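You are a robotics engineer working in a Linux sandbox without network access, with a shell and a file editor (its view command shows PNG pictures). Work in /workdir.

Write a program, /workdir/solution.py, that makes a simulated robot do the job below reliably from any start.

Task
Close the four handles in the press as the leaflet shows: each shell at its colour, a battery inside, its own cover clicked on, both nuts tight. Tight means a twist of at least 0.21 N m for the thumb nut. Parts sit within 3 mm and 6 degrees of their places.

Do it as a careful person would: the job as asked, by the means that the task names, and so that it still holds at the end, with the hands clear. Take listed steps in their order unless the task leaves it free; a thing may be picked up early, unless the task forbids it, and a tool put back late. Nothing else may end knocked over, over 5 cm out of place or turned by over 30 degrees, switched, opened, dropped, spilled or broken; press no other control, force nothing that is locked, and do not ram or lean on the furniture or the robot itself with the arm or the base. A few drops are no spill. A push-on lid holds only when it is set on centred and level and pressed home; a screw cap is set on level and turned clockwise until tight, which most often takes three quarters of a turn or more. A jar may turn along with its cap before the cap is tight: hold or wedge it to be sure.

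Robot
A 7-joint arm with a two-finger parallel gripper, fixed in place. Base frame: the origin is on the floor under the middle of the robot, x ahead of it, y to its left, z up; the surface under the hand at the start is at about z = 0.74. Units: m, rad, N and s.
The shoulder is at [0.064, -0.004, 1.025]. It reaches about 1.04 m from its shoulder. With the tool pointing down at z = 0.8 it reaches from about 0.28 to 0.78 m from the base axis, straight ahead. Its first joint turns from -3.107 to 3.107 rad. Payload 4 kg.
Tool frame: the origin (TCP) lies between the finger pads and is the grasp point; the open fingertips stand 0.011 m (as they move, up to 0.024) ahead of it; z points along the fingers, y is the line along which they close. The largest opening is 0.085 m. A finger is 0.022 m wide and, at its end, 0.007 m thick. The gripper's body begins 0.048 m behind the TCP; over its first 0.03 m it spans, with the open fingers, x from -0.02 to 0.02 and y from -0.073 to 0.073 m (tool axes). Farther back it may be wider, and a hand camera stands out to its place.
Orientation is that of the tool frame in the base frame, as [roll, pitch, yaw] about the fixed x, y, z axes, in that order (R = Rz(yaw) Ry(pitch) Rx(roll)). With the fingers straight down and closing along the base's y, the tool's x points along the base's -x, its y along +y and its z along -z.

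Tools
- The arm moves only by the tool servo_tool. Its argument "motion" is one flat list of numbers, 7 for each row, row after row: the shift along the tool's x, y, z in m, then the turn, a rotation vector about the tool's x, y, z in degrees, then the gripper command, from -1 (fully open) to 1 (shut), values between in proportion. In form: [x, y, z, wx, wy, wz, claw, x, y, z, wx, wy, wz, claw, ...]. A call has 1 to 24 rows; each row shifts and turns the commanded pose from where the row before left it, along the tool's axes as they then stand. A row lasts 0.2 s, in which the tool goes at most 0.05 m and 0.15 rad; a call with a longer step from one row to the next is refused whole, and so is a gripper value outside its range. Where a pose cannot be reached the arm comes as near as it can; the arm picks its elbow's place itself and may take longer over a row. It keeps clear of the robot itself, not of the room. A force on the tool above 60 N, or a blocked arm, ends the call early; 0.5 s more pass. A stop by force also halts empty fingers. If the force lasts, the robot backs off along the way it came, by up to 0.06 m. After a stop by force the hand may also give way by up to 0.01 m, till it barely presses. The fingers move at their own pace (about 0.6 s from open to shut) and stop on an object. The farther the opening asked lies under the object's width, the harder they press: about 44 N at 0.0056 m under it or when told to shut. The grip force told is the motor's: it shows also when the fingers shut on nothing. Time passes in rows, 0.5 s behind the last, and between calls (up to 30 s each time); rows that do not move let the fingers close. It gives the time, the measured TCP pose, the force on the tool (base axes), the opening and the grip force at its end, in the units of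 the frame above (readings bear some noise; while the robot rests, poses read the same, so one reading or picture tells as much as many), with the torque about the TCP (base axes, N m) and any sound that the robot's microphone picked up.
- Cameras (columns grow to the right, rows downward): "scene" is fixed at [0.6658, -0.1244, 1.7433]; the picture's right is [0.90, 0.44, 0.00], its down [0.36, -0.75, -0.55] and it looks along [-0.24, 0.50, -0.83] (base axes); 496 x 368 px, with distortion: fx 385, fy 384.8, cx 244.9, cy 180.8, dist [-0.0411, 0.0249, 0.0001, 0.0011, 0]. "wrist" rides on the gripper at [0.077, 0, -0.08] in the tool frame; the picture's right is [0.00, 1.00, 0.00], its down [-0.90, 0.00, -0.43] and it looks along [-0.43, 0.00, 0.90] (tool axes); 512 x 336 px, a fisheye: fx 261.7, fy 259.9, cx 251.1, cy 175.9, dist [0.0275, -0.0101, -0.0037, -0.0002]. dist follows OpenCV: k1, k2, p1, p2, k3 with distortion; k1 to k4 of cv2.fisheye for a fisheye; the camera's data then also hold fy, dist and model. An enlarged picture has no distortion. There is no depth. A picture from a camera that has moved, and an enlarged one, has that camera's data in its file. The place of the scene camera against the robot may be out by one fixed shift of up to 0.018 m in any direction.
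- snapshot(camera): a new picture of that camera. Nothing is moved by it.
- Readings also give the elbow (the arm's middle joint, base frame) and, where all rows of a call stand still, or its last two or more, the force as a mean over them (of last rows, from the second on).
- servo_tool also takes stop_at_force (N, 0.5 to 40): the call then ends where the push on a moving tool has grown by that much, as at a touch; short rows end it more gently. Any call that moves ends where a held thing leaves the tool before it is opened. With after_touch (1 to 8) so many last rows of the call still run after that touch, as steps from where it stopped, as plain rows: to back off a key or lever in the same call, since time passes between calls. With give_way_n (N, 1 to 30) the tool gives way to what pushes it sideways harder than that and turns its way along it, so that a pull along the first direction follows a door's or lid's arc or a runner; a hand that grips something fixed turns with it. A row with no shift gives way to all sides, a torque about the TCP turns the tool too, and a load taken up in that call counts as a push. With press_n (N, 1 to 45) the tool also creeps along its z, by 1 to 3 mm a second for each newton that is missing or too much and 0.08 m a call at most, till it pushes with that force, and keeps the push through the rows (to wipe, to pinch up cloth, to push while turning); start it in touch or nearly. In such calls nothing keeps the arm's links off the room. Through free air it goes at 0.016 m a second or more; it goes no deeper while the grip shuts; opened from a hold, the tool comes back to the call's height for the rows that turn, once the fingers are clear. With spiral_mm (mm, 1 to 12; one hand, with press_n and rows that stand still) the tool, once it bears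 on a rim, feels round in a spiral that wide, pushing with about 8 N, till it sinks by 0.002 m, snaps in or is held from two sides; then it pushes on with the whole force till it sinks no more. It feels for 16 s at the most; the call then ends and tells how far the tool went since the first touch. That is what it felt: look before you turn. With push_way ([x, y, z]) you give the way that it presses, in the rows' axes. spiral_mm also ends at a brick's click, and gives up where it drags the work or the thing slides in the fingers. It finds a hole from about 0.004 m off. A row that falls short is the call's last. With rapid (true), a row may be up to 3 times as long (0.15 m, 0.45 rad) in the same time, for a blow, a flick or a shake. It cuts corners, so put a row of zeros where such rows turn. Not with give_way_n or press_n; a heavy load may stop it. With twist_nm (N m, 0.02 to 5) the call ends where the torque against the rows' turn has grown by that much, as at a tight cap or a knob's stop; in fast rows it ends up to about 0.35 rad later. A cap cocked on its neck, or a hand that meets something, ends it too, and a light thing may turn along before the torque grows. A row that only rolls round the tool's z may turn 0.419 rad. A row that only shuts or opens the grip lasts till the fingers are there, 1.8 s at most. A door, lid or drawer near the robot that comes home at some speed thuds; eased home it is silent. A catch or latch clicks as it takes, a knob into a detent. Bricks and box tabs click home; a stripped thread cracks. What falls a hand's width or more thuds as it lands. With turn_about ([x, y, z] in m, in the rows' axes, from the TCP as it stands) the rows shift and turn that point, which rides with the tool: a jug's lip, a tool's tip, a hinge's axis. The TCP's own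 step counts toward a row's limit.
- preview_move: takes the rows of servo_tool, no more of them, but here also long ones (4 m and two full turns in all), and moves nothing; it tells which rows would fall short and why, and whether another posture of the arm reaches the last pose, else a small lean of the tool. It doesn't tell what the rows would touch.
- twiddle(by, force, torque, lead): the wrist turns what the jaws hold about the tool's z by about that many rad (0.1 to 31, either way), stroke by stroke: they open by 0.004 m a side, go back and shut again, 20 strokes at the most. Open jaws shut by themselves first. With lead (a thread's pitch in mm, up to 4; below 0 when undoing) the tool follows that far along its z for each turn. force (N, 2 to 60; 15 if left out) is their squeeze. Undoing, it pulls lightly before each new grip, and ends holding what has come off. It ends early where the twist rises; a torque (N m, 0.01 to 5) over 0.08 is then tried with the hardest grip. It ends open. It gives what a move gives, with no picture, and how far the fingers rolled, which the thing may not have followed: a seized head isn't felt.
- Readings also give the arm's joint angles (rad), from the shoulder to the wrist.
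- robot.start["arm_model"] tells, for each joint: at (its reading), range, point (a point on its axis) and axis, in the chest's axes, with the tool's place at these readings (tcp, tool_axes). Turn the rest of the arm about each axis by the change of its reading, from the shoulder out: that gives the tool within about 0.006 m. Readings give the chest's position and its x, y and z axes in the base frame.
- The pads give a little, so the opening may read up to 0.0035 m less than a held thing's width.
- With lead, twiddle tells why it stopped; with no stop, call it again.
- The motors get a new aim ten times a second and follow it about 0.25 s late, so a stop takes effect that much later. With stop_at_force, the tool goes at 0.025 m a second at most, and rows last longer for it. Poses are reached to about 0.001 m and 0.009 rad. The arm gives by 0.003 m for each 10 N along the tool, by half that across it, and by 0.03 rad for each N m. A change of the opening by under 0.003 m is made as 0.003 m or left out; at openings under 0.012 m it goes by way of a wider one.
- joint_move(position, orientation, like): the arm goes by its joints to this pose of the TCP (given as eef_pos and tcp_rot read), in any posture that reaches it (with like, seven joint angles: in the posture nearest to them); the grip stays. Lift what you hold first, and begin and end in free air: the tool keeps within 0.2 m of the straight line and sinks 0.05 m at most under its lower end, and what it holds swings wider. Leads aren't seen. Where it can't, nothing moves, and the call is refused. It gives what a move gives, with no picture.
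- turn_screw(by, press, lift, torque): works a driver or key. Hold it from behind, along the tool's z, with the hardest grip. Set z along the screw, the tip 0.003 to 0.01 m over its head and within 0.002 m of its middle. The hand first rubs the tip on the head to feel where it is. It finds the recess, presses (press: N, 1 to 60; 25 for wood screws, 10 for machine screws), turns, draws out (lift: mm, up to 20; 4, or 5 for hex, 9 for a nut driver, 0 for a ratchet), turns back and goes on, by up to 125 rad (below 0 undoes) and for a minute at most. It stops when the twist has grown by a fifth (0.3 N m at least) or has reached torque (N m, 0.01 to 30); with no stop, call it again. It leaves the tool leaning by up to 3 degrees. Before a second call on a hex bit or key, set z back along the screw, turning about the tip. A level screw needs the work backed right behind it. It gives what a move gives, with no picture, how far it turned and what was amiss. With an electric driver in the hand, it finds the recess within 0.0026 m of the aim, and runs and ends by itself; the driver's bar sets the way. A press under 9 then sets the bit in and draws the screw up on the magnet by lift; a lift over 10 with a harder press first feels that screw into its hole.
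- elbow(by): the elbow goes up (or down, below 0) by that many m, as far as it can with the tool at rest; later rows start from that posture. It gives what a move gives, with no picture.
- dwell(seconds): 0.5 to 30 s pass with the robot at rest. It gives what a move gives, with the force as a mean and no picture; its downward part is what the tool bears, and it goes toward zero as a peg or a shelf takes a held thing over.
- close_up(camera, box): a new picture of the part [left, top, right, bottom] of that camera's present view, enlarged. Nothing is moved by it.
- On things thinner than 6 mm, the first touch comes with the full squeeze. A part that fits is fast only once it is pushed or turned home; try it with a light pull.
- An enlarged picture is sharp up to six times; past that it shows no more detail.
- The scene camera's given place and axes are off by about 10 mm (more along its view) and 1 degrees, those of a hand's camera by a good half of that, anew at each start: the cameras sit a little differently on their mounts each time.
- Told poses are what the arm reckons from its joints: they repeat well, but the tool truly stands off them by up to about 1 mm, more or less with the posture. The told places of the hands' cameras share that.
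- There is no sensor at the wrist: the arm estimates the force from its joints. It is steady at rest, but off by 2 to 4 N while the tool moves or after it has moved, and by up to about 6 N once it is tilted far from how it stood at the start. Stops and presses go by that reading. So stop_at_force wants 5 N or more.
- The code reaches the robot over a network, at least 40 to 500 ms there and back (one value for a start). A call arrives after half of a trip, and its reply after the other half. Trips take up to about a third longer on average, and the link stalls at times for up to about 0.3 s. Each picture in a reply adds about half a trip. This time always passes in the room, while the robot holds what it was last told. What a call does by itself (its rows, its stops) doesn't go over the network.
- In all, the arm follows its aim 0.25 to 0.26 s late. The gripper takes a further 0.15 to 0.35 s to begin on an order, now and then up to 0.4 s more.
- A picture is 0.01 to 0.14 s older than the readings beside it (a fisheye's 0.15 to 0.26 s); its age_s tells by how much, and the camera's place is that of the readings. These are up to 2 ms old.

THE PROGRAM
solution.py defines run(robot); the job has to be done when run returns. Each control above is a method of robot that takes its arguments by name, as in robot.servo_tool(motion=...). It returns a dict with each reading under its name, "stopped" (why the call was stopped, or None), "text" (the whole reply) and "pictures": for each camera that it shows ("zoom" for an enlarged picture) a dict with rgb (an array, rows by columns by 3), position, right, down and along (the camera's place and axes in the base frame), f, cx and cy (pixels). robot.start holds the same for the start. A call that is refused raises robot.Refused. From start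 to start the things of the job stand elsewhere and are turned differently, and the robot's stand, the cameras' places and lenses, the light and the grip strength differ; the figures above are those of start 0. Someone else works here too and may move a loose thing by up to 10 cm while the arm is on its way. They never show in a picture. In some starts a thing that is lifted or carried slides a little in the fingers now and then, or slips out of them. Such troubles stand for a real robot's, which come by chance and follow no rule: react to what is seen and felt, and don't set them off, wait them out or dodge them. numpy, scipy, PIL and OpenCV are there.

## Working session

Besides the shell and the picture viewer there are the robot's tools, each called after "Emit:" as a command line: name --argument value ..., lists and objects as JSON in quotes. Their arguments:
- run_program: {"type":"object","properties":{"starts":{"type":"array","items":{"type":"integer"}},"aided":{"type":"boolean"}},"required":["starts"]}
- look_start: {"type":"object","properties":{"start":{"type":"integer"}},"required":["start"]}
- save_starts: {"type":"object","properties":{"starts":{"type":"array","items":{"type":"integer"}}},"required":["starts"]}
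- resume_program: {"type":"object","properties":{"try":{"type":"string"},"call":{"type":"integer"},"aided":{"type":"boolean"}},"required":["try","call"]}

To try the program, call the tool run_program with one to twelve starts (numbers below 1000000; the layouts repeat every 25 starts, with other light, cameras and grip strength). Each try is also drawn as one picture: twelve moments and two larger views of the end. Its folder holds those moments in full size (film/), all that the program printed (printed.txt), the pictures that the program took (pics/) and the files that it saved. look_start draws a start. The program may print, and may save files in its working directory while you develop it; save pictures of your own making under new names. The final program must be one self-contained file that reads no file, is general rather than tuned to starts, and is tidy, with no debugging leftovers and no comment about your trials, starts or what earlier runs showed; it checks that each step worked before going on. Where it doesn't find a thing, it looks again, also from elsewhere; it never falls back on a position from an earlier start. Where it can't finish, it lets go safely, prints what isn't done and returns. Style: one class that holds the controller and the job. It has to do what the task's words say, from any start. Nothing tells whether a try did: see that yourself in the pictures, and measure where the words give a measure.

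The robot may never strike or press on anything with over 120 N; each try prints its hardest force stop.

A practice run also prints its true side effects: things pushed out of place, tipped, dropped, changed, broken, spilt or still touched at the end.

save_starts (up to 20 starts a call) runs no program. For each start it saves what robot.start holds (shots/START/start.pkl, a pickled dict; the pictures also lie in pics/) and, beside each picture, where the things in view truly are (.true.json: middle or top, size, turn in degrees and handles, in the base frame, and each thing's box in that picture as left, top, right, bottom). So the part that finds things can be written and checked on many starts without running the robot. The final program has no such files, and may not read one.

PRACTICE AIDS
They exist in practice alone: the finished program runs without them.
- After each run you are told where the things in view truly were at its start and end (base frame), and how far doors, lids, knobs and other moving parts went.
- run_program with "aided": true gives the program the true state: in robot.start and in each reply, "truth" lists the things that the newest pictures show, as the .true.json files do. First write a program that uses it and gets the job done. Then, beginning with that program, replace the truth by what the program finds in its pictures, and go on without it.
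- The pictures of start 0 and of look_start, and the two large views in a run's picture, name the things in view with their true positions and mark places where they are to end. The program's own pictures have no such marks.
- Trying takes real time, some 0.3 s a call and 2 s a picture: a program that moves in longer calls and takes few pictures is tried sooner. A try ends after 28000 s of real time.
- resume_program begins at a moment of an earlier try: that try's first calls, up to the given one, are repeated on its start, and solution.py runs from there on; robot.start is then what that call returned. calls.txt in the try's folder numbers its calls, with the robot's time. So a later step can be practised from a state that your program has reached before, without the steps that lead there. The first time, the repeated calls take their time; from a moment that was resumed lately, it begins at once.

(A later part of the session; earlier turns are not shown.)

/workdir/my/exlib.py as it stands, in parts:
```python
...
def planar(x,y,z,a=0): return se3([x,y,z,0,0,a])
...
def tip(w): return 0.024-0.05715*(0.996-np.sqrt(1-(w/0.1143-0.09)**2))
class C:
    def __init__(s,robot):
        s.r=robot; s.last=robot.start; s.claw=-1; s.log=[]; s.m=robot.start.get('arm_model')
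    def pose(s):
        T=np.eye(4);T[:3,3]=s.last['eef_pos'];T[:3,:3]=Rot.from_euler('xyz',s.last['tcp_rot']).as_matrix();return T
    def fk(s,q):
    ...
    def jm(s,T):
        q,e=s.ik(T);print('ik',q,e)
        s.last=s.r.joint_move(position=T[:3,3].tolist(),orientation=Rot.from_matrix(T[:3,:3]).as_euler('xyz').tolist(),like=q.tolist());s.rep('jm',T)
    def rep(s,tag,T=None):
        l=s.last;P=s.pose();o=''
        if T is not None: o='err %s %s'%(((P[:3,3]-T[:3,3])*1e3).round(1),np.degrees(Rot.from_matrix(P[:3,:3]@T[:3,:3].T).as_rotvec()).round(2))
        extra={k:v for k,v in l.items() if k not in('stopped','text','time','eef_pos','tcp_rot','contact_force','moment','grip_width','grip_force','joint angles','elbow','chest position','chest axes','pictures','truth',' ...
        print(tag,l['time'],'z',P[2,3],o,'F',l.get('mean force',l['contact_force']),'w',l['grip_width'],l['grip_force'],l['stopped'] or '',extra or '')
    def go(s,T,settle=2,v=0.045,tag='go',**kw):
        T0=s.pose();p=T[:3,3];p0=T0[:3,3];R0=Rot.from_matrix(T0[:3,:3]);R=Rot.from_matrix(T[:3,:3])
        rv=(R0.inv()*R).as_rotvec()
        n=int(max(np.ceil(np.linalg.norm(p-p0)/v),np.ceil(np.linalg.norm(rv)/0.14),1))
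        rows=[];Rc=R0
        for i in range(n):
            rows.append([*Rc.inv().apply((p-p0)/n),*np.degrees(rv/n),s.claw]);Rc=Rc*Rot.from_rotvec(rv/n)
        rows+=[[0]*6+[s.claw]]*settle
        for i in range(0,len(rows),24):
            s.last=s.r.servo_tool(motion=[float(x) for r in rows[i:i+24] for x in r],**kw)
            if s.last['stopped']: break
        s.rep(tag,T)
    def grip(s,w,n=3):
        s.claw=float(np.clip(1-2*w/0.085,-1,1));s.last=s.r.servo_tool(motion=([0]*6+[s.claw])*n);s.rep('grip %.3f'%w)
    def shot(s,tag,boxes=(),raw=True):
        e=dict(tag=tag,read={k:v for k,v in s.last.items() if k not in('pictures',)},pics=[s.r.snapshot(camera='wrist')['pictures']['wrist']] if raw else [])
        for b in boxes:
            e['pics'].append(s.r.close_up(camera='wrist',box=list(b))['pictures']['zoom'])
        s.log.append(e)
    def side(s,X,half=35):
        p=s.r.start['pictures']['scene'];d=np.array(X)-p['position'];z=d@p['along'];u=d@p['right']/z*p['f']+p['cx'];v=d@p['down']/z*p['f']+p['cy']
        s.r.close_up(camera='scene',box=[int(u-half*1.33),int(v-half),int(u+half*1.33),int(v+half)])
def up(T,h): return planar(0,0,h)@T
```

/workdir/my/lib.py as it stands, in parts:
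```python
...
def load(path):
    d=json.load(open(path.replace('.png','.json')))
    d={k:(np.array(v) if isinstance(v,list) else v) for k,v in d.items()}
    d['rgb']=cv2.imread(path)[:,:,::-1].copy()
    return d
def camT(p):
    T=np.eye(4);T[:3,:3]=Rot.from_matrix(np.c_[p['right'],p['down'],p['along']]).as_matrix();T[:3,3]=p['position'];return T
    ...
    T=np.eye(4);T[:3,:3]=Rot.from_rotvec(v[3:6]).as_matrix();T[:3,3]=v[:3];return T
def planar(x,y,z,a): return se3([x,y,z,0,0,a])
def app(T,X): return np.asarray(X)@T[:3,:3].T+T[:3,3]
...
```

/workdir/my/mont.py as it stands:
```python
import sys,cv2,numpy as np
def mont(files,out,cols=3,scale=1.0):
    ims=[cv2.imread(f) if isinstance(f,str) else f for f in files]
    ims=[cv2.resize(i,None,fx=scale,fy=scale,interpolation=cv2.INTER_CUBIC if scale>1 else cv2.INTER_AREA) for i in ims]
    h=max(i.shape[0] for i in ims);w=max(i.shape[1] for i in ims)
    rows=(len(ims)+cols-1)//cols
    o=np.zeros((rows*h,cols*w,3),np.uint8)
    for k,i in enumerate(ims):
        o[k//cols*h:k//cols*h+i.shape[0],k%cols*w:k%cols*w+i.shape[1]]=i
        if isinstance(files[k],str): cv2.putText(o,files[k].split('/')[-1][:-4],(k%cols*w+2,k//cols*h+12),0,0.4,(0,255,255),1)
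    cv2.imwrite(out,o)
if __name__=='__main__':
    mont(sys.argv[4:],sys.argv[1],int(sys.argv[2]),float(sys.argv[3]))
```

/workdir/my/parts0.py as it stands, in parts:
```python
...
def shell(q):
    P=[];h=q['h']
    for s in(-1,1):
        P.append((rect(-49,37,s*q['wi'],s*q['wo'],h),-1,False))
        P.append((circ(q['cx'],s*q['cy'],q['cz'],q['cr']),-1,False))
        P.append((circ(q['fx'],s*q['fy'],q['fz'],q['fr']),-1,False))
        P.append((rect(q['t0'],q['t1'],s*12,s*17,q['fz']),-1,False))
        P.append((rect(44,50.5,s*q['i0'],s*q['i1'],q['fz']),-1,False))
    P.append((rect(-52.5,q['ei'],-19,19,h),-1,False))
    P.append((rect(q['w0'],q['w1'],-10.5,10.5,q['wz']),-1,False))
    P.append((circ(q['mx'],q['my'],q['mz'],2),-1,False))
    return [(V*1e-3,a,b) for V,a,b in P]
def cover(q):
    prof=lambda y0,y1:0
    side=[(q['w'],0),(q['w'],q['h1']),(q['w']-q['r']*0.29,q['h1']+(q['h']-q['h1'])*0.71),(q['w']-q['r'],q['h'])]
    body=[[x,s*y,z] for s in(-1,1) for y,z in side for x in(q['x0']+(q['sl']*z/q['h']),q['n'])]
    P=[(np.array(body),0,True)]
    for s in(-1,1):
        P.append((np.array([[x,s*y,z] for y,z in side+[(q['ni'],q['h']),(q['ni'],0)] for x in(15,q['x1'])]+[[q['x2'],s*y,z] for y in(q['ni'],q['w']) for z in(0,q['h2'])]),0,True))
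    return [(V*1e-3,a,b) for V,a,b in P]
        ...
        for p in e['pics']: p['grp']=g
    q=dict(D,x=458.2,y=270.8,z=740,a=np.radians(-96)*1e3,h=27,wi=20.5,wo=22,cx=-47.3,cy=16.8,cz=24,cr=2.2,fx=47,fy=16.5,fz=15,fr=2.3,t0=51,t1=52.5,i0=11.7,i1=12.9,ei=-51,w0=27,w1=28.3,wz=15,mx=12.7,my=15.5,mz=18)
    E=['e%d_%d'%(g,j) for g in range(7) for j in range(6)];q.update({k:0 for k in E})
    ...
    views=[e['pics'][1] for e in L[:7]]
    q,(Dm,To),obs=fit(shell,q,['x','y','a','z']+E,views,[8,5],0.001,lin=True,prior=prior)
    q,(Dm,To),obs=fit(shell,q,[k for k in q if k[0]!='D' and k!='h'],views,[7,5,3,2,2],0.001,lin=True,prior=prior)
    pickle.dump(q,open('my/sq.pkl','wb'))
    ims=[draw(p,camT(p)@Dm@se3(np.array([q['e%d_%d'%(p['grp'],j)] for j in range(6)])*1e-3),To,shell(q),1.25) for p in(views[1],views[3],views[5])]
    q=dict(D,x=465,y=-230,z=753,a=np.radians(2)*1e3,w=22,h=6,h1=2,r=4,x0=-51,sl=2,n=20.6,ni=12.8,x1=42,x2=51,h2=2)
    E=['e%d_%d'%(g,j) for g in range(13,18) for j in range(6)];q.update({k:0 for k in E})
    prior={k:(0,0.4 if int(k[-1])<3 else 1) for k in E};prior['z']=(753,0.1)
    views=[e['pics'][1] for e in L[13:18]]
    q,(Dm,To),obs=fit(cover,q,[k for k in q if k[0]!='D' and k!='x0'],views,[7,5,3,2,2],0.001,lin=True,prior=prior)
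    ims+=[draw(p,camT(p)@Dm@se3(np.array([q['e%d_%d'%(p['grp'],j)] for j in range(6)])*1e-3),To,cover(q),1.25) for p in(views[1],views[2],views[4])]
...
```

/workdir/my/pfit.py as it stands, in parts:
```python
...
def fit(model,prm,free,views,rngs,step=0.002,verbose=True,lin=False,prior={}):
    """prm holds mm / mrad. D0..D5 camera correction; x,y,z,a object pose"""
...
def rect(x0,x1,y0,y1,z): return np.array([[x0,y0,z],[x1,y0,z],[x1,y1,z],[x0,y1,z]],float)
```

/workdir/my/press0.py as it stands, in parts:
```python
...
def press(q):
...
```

View /workdir/my/m.png

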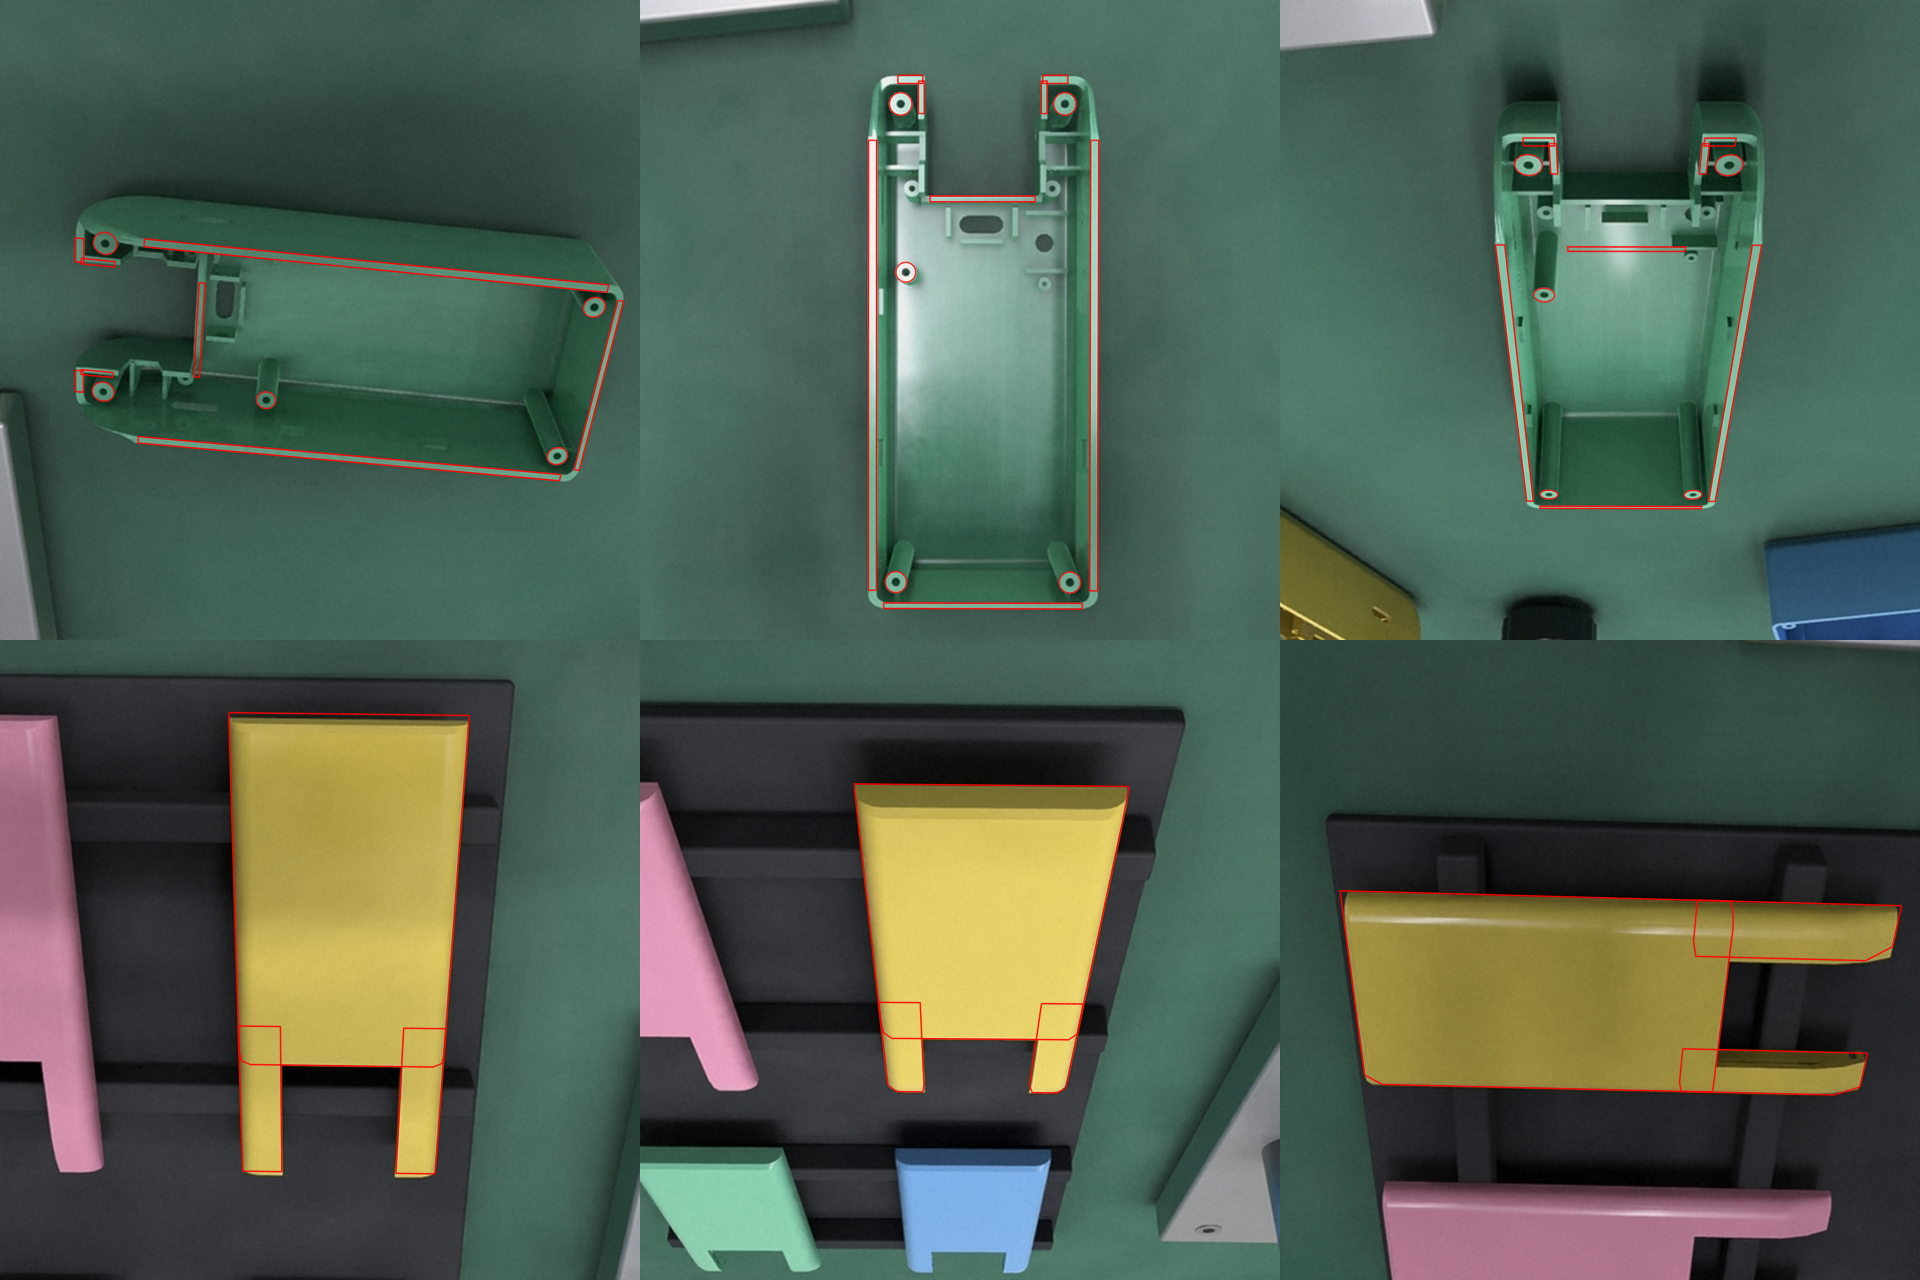

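```bash
cd /workdir; python3 - <<'EOF'
s=open('my/parts0.py').read()
s=s.replace("rect(q['t0'],q['t1'],s*12,s*17,q['fz'])","rect(q['t0'],q['t1'],s*13,s*17,q['tz'])").replace("s*q['i1'],q['fz']","s*q['i1'],q['tz']").replace("rect(44,50.5","rect(44.5,50")
s=s.replace("x=458.2,y=270.8","x=458.35,y=270.6,tz=19.3").replace("cx=-47.3,cy=16.8,cz=24,cr=2.2,fx=47,fy=16.5,fz=15","cx=-47.3,cy=16.8,cz=26,cr=2.05,fx=46.3,fy=16.5,fz=17.5").replace("t0=51,t1=52.5","t0=50.2,t1=51.6").replace("w0=27,w1=28.3,wz=15,mx=12.7,my=15.5,mz=18","w0=27.4,w1=28.6,wz=11,mx=12.7,my=15.5,mz=16.5")
s=s.replace("views,[7,5,3,2,2],0.001,lin=True,prior=prior)\n    pickle","views,[3,3,2,2],0.001,lin=True,prior=prior)\n    pickle").replace("views,[8,5]","views,[3,3]")
s=s.replace("x=465,y=-230,z=753,a=np.radians(2)*1e3,w=22,h=6,h1=2,r=4,x0=-51,sl=2,n=20.6,ni=12.8,x1=42,x2=51,h2=2","x=465,y=-229.7,z=752.5,a=25,w=22,h=6,h1=1,r=4,x0=-51,sl=0,n=20.6,ni=12.8,x1=44,x2=51.5,h2=3,sb=0")
s=s.replace("q['x0']+(q['sl']*z/q['h'])","q['x0']+(q['sl']*z/q['h'])").replace(";prior['z']=(753,0.1)",";prior['h']=(6,0.3)")
open('my/parts0.py','w').write(s)
EOF
python3 my/parts0.py
```

```text
3 3989 med 0.135
3 3979 med 0.137
[0.18, 0.13, 0.09, 0.2, 0.14, 0.11, 0.13]
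{'x': 458.54, 'y': 270.56, 'a': -1676.06, 'z': 739.66}
3 3979 med 0.047
3 3981 med 0.048
2 3947 med 0.046
2 3968 med 0.046
[0.05, 0.04, 0.05, 0.05, 0.06, 0.05, 0.03]
{'x': 458.2, 'y': 270.05, 'tz': 19.45, 'z': 740.27, 'a': -1675.95, 'wi': 20.37, 'wo': 21.9, 'cx': -47.71, 'cy': 16.71, 'cz': 26.0, 'cr': 2.05, 'fx': 45.8, 'fy': 16.41, 'fz': 17.54, 'fr': 2.26, 't0': 49.33, 't1': 50.85, 'i0': 11.57, 'i1': 12.71, 'ei': -51.42, 'w0': 27.04, 'w1': 28.29, 'wz': 10.07, 'mx': 12.17, 'my': 15.44, 'mz': 16.56}
7 1575 med 0.144
5 1582 med 0.129
3 1546 med 0.108
2 1403 med 0.098
2 1277 med 0.078
[0.07, 0.08, 0.07, 0.1, 0.06]
{'x': 465.8, 'y': -229.72, 'z': 753.55, 'a': 24.84, 'w': 22.25, 'h': 5.47, 'h1': -2.25, 'r': 0.75, 'sl': -0.66, 'n': 18.94, 'ni': 13.1, 'x1': 45.0, 'x2': 50.7, 'h2': 0.02, 'sb': 51676.01}
```

View /workdir/my/m.png

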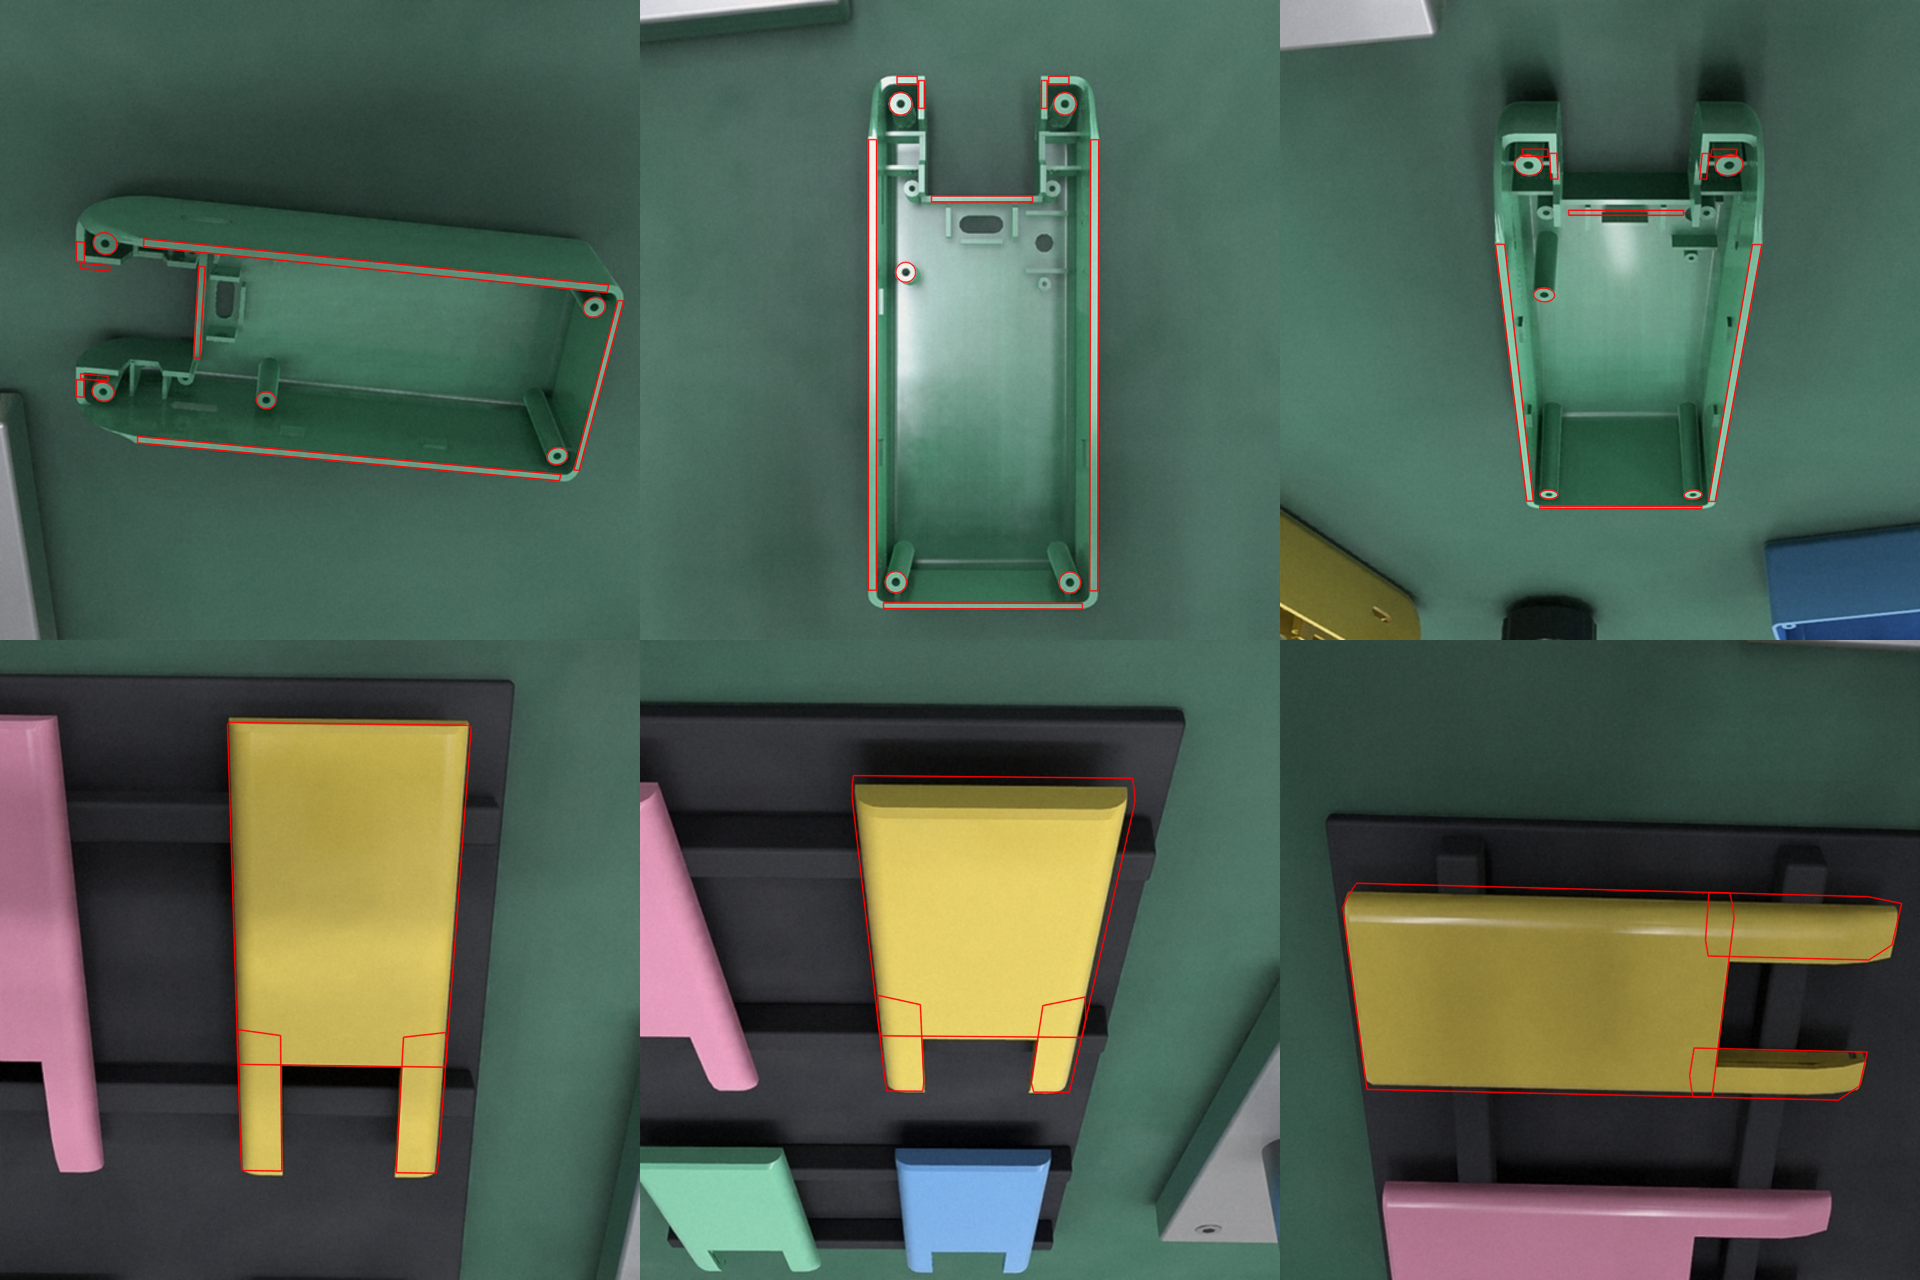

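```bash
cd /workdir; python3 - <<'EOF'
s=open('my/parts0.py').read()
s=s.replace("x=458.35,y=270.6,tz=19.3","x=458.2,y=270.05,tz=15.7").replace("cx=-47.3,","cx=-47.7,").replace("fx=46.3","fx=45.8").replace("t0=50.2,t1=51.6","t0=50.4,t1=52").replace("w0=27.4,w1=28.6,wz=11,mx=12.7","w0=27.3,w1=28.5,wz=8,mx=12.2").replace("ei=-51,","ei=-51.4,")
s=s.replace("    views=[e['pics'][1] for e in L[13:18]]\n","""    views=[dict(e['pics'][1]) for e in L[13:18]]
    for p in views:
        c=p['rgb'].astype(float);m=((c[...,0]-c[...,2])>22)&((c[...,1]-c[...,2])>18);m=cv2.morphologyEx(m.astype(np.uint8),cv2.MORPH_CLOSE,np.ones((1,1)))
        p['orig']=p['rgb'];p['rgb']=np.dstack([cv2.GaussianBlur(m*255.,(0,0),1)**(1/2.2)*255**(1-1/2.2)]*3).astype(np.uint8)
""").replace("views,[7,5,3,2,2],0.001,lin=True,prior=prior)\n    ims+=","views,[14,14,10,6,4],0.001,lin=True,prior=prior)\n    for p in views:p['rgb']=p['orig']\n    ims+=").replace(",sb=0","").replace("prior['h']=(6,0.3)","prior['h']=(6,0.3);prior['h1']=(1.5,0.1);prior['r']=(4,0.2);prior['h2']=(2,0.2)")
open('my/parts0.py','w').write(s)
EOF
python3 my/parts0.py
```

```text
3 4150 med 0.191
3 4157 med 0.178
[0.28, 0.12, 0.08, 0.29, 0.18, 0.15, 0.14]
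{'x': 458.46, 'y': 270.11, 'a': -1676.02, 'z': 739.96}
3 4155 med 0.052
3 4175 med 0.049
2 3252 med 0.05
2 3456 med 0.049
[0.05, 0.05, 0.07, 0.05, 0.06, 0.05, 0.03]
{'x': 458.26, 'y': 270.1, 'tz': 16.43, 'z': 740.18, 'a': -1675.99, 'wi': 20.38, 'wo': 21.91, 'cx': -47.73, 'cy': 16.71, 'cz': 25.98, 'cr': 2.02, 'fx': 45.83, 'fy': 16.42, 'fz': 17.49, 'fr': 2.24, 't0': 50.04, 't1': 51.59, 'i0': 11.77, 'i1': 12.94, 'ei': -51.42, 'w0': 27.32, 'w1': 28.57, 'wz': 7.5, 'mx': 12.18, 'my': 15.44, 'mz': 16.51}
14 1582 med 0.242
14 1582 med 0.232
10 1604 med 0.227
6 1611 med 0.228
4 1606 med 0.223
[0.23, 0.22, 0.18, 0.23, 0.26]
{'x': 464.45, 'y': -229.79, 'z': 752.59, 'a': 24.63, 'w': 22.16, 'h': 6.19, 'h1': 1.49, 'r': 4.56, 'sl': 0.4, 'n': 20.58, 'ni': 12.76, 'x1': 45.96, 'x2': 52.04, 'h2': 1.88}
```

View /workdir/my/m.png

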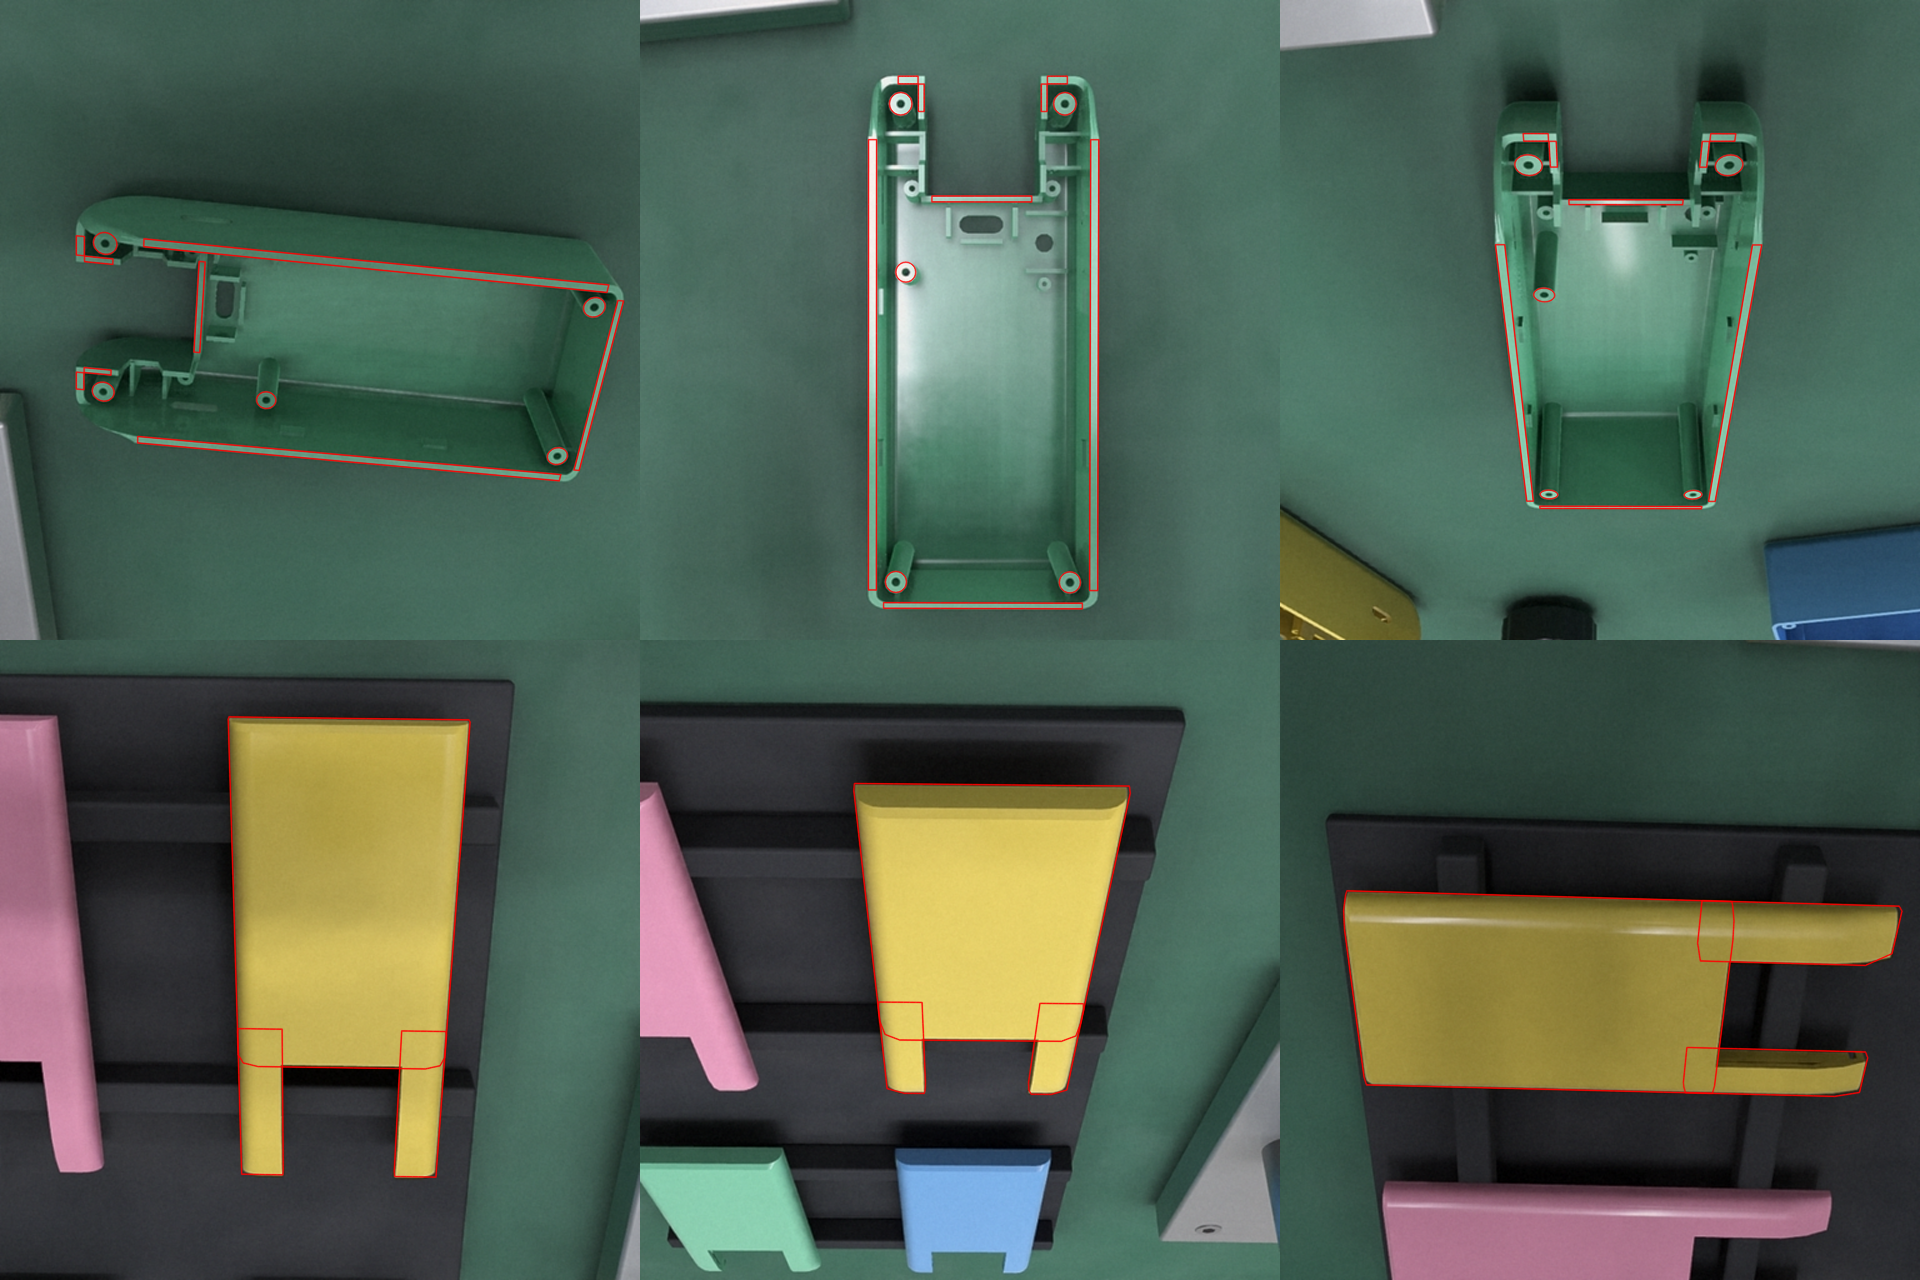

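```bash
cd /workdir; cat > my/chk3.py <<'EOF'
from pfit import *
from parts0 import shell,cover
from press0 import press
L=pickle.load(open('my/ex3.pkl','rb'))
q0=pickle.load(open('my/pq2.pkl','rb'));D={'D%d'%i:q0['D%d'%i] for i in range(6)}
q0={k:v for k,v in q0.items() if not(k[0]=='e' and '_' in k) and k[:2] not in('du','dv','bi')}
sq={k:v for k,v in pickle.load(open('my/sq.pkl','rb')).items() if '_' not in k}
cq=dict(D,w=22,h=6,h1=1.5,r=4.4,x0=-51,sl=0.4,n=20.2,ni=12.95,x1=45.6,x2=51.6,h2=1.9)
bat=lambda q:[(rect(-18,18,-10,10,24)*1e-3,-1,False)]
def tool(e):
    T=np.eye(4);T[:3,3]=e['read']['eef_pos'];T[:3,:3]=Rot.from_euler('xyz',e['read']['tcp_rot']).as_matrix();return T
v6=lambda T:np.r_[T[:3,3]*1e3,np.degrees(Rot.from_matrix(T[:3,:3]).as_rotvec())].round(2)
DOWN=np.diag([1,-1,-1,1.]);inv=np.linalg.inv
for e in L:
    p=dict(e['pics'][1],fingers=False);t=e['tag'];Tt=tool(e)
    print(t,(inv(Tt)@camT(p))[:3,3]*1e3,np.degrees(Rot.from_matrix((inv(Tt)@camT(p))[:3,:3]).as_rotvec()))
    if t.split()[0] in('pre','hand'): Pp=None
    else:
        q,(Dm,Pp),_=fit(lambda q:press(q)[1:],q0,['x','y','z','a'],[p],[4,2,2],lin=True,verbose=False);print('   press',v6(Pp))
    todo=[]
    if t in('hand shell','over nest','in nest'): todo.append((shell,sq,Tt@DOWN@planar(0.0105,0,-0.0345)))
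    if t in('placed shell','placed bat'): todo.append((shell,sq,Pp@planar(0.008,0.035,0)))
    if t in('hand bat','over shell','in shell'): todo.append((bat,D,Tt@DOWN@planar(0,0,-0.035)))
    if t in('placed bat','pushed bat'): todo.append((bat,D,Pp@planar(-0.009,0.035,0.0015)))
    if t in('hand cover','over shell c','on shell'): todo.append((cover,cq,Tt@DOWN@planar(0.015,0,-0.0215)))
    if t in('placed cover','pressed cover'): todo.append((cover,cq,Pp@planar(0.0065,0.035,0.027)))
    for m,q,T in todo:
        v=v6(T);q=dict(q,x=v[0],y=v[1],z=v[2],a=np.radians(v[5])*1e3,rx=0,ry=0)
        q,(Dm,To),_=fit(m,q,['x','y','z','a','rx','ry'],[p],[5,4,2,2],0.001,lin=True,verbose=False,prior=dict(rx=(0,10),ry=(0,30)))
        print('   in tool',v6(inv(Tt@DOWN)@To),'in press',None if Pp is None else v6(inv(Pp)@To))
EOF
python3 my/chk3.py
```

```text
pre shell [ 76.1015  -0.6479 -79.4268] [-20.0386 -20.0338  88.4532]
hand shell [ 75.981   -0.7279 -79.5025] [-19.969  -20.0606  88.4152]Traceback (most recent call last):
  File "/workdir/my/chk3.py", line 21, in <module>
    if t in('hand shell','over nest','in nest'): todo.append((shell,sq,Tt@DOWN@planar(0.0105,0,-0.0345)))
                                                                               ~~~~~~^^^^^^^^^^^^^^^^^^
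TypeError: planar() missing 1 required positional argument: 'a'
```

```bash
cd /workdir; sed -i 's/def planar(x,y,z,a):/def planar(x,y,z,a=0):/' my/lib.py; python3 my/chk3.py
```

```text
pre shell [ 76.1015  -0.6479 -79.4268] [-20.0386 -20.0338  88.4532]
hand shell [ 75.981   -0.7279 -79.5025] [-19.969  -20.0606  88.4152]
   in tool [ 10.68   0.95 -35.92   0.51   0.48   0.16] in press None
over nest [ 77.5368  -0.8035 -79.9576] [-19.8663 -19.9914  88.4209]
   press [555.42  20.23 753.53   0.     0.    -0.09]
   in tool [ 10.64   1.84 -35.63   2.71  -0.49   0.16] in press [ 8.7  36.19 43.12  2.56 -0.38  0.02]
in nest [ 77.3366  -0.6978 -80.0714] [-19.8819 -19.9289  88.4493]
   press [555.48  20.28 753.5    0.     0.    -0.08]
   in tool [  9.75   0.79 -35.49   0.39  -1.06   0.09] in press [ 7.63 35.75 21.74  0.18 -1.24 -0.11]
placed shell [ 77.559   -0.8579 -79.7411] [-19.9334 -20.0154  88.5067]
   press [555.48  20.37 753.41   0.     0.    -0.09]
   in tool [   9.9     0.06 -103.27   -0.35    0.24   -0.35] in press [ 8.87 34.96  0.54  0.03  0.13 -0.43]
pre bat [ 77.8207   0.5339 -79.6903] [-20.0124 -19.9621  88.4727]
hand bat [ 77.6598   0.6462 -79.443 ] [-19.9285 -19.9684  88.4751]
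   in tool [ -0.4   -0.53 -36.57   0.27  -0.2    0.09] in press None
over shell [ 77.5014  -0.5981 -79.2004] [-19.8826 -20.0915  88.5075]
   press [555.27  20.39 753.09   0.     0.    -0.1 ]
   in tool [ -0.66   0.91 -36.75   0.29  -0.13   0.01] in press [-9.31 36.28 34.66  0.26 -0.13  0.23]
in shell [ 77.5409  -0.3971 -80.1555] [-19.8176 -20.008   88.5054]
   press [555.55  20.07 753.59   0.     0.    -0.09]
   in tool [ -0.43   0.67 -35.92   0.29  -0.23   0.02] in press [-9.21 35.37 14.68  0.26 -0.11  0.22]
placed bat [ 77.2969  -0.6631 -79.9003] [-19.853  -20.0064  88.4028]
   press [555.19  20.25 753.42   0.     0.    -0.11]
   in tool [  17.81    0.06 -105.46    0.04    0.08    0.67] in press [ 9.05 34.83  0.62  0.01  0.08  0.26]
   in tool [   1.18   -0.81 -104.39   -0.02    0.07    1.14] in press [-7.59 34.08  1.69 -0.04  0.08  0.73]
pushed bat [ 77.7     -0.8529 -79.5005] [-19.8461 -20.0425  88.4168]
   press [555.47  20.37 753.2    0.     0.    -0.11]
   in tool [   1.63   -0.36 -104.42    0.01   -0.03    0.6 ] in press [-7.5  34.09  1.78 -0.02 -0.03  0.71]
pre cover [ 77.5448  -1.0478 -79.9418] [-19.9693 -19.9764  88.401 ]
hand cover [ 77.6023  -0.5508 -79.7461] [-19.9026 -19.9647  88.4917]
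   in tool [ 14.5    0.78 -23.1   -0.01  -0.04   0.48] in press None
over shell c [ 77.5967  -0.7295 -79.6196] [-19.9838 -19.9964  88.4767]
   press [555.39  20.18 753.11   0.     0.    -0.08]
   in tool [ 14.55   0.83 -22.88  -0.24  -0.13   0.63] in press [ 6.92 35.38 45.09 -0.62 -0.41  0.6 ]
on shell [ 77.5575  -0.7283 -79.4463] [-19.9024 -20.0176  88.4192]
   press [555.44  20.21 753.04   0.     0.    -0.11]
   in tool [ 14.46   0.89 -23.22   0.    -0.29   0.57] in press [ 6.41 35.33 27.67 -0.09 -0.4   0.56]
placed cover [ 77.4395  -1.0215 -79.7512] [-19.8946 -19.964   88.4255]
   press [555.25  20.21 753.35   0.     0.    -0.09]
   in tool [ 13.94   0.6  -80.27  -0.22  -2.75   0.4 ] in press [ 5.18 35.45 27.26  0.04 -2.64  0.37]
pressed cover [ 77.8693  -0.7264 -79.6352] [-19.9718 -19.9941  88.4399]
   press [555.46  20.09 753.28   0.     0.    -0.11]
   in tool [ 14.58   0.27 -56.37   0.06  -0.55  -0.29] in press [ 4.88 35.3  27.21 -0.03 -0.38  0.22]
```

```bash
cd /workdir; python3 - <<'EOF'
s=open('my/exlib.py').read()
s=s.replace("s.m=robot.start.get('arm_model')","""s.m=robot.start.get('arm_model'); s.b=np.zeros(3)
        w=robot.start['pictures']['wrist'];s.b=w['position']-(s.pose()@[0.077,0,-0.08,1])[:3];s.cmd=s.pose();print('bias',s.b)""")
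s=s.replace("T[:3,3]=s.last['eef_pos'];","T[:3,3]=s.last['eef_pos']+s.b;")
s=s.replace("position=T[:3,3].tolist()","position=(T[:3,3]-s.b).tolist()").replace("s.rep('jm',T)","s.rep('jm',T);s.cmd=T.copy()")
s=s.replace("T0=s.pose();p=","T0=s.cmd;p=").replace("        s.rep(tag,T)\n","""        s.cmd=T.copy()
        if s.last['stopped']:
            d=(p-p0)/np.linalg.norm(p-p0);s.cmd[:3,3]=p0+d*((s.pose()[:3,3]-p0)@d)
        s.rep(tag,T)
""").replace("l['stopped'] or ''","(l['stopped'] or '')[:60]").replace("for k,v in l.items() if k not in('stopped'","for k,v in l.items() if k[:7]!='stopped' and k not in('stopped'")
open('my/exlib.py','w').write(s)
EOF
cat my/exlib.py > solution.py; cat >> solution.py <<'EOF'
def run(robot):
    c=C(robot)
    P=planar(0.5554,0.0202,0.7533,-0.0017)
    Z=[(111,56,391,336)]
    T=planar(0.5,0.2,0.9,0.4)@DOWN
    c.jm(T)
    for i in range(6): c.go(up(T,-0.005*(i+1)),settle=0,tag='down')
    for i in range(6): c.go(planar(0.0003*(i+1),0,-0.03)@T,settle=0,tag='x')
    for i in range(6): c.go(planar(0.0018,0.0003*(i+1),-0.03)@T,settle=0,tag='y')
    for i in range(4): c.go(planar(0.0018,0.0018-0.0003*(i+1),-0.03)@T,settle=0,tag='-y')
    c.grip(0.064)
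    S=planar(0.45826,0.2701,0.7402,np.radians(-96));G=planar(-0.010,0,0.012+tip(0.044))@DOWN
    c.go(up(S@G,0.06));c.go(S@G,v=0.02);c.grip(0)
    c.go(up(S@G,0.09))
    for dx in (7.3,8.0,8.7,9.4):
        N=P@planar(dx*1e-3,0.035,0)
        c.go(up(N@G,0.06));c.go(up(N@G,0.04));c.shot('over nest',Z,False)
        c.go(up(N@G,-0.003),v=0.005,stop_at_force=8,settle=0,tag='ins %.1f'%dx);c.shot('in nest',Z,False)
    c.grip(0.054);c.go(up(N@G,0.07));c.shot('placed shell',Z,False)
    # bar
    c.grip(0.05)
    B=planar(0.357,0.012,0.74,np.radians(97+180));G=planar(0,0,0.005+tip(0.022))@DOWN
    c.go(up(planar(0.4,0.02,0.8,-1.4)@DOWN,0.1));c.go(up(B@G,0.12));c.shot('pre bar');c.go(up(B@G,0.04));c.go(B@G,v=0.02);c.grip(0);c.go(up(B@G,0.1));c.shot('hand bar',[(151,0,351,200)])
    N=P@planar(-0.004,0,0.031,-np.pi/2)
    c.go(up(N@G,0.05));c.go(up(N@G,0.03));c.shot('over studs',[(151,0,351,200)]);c.side(c.pose()[:3,3],60)
    c.go(up(N@G,-0.003),v=0.003,stop_at_force=8,settle=0);c.shot('on studs',[(151,0,351,200)]);c.grip(0.04);c.go(up(N@G,0.1));c.side(N[:3,3],60)
    # nut
    c.grip(0.05)
    K=planar(0.532,-0.425,0.74,-0.7);G=planar(0,0,0.004+tip(0.032))@DOWN
    c.go(up(K@G,0.15));c.go(up(K@G,0.06));c.shot('pre nut',Z,False);c.go(K@G,v=0.02);c.grip(0);c.go(up(K@G,0.12));c.shot('hand nut',[(191,196,311,316)],False)
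    N=P@planar(-0.004,-0.158,0.06,-0.3)
    c.go(up(N@G,0.035));c.go(up(N@G,0.01));c.shot('over stud',[(191,196,311,316)],False)
    c.go(up(N@G,-0.012),v=0.002,stop_at_force=6,settle=0);c.shot('on stud',[(191,196,311,316)],False);c.side(N[:3,3],20)
    for i in range(3):
        c.last=robot.twiddle(by=31,force=15,torque=0.3,lead=1.25);c.rep('tw');print(c.last['text'][-500:]);c.side(N[:3,3],20)
    pickle.dump(c.log,open('ex4.pkl','wb'))
EOF
```

```text
(no output)
```

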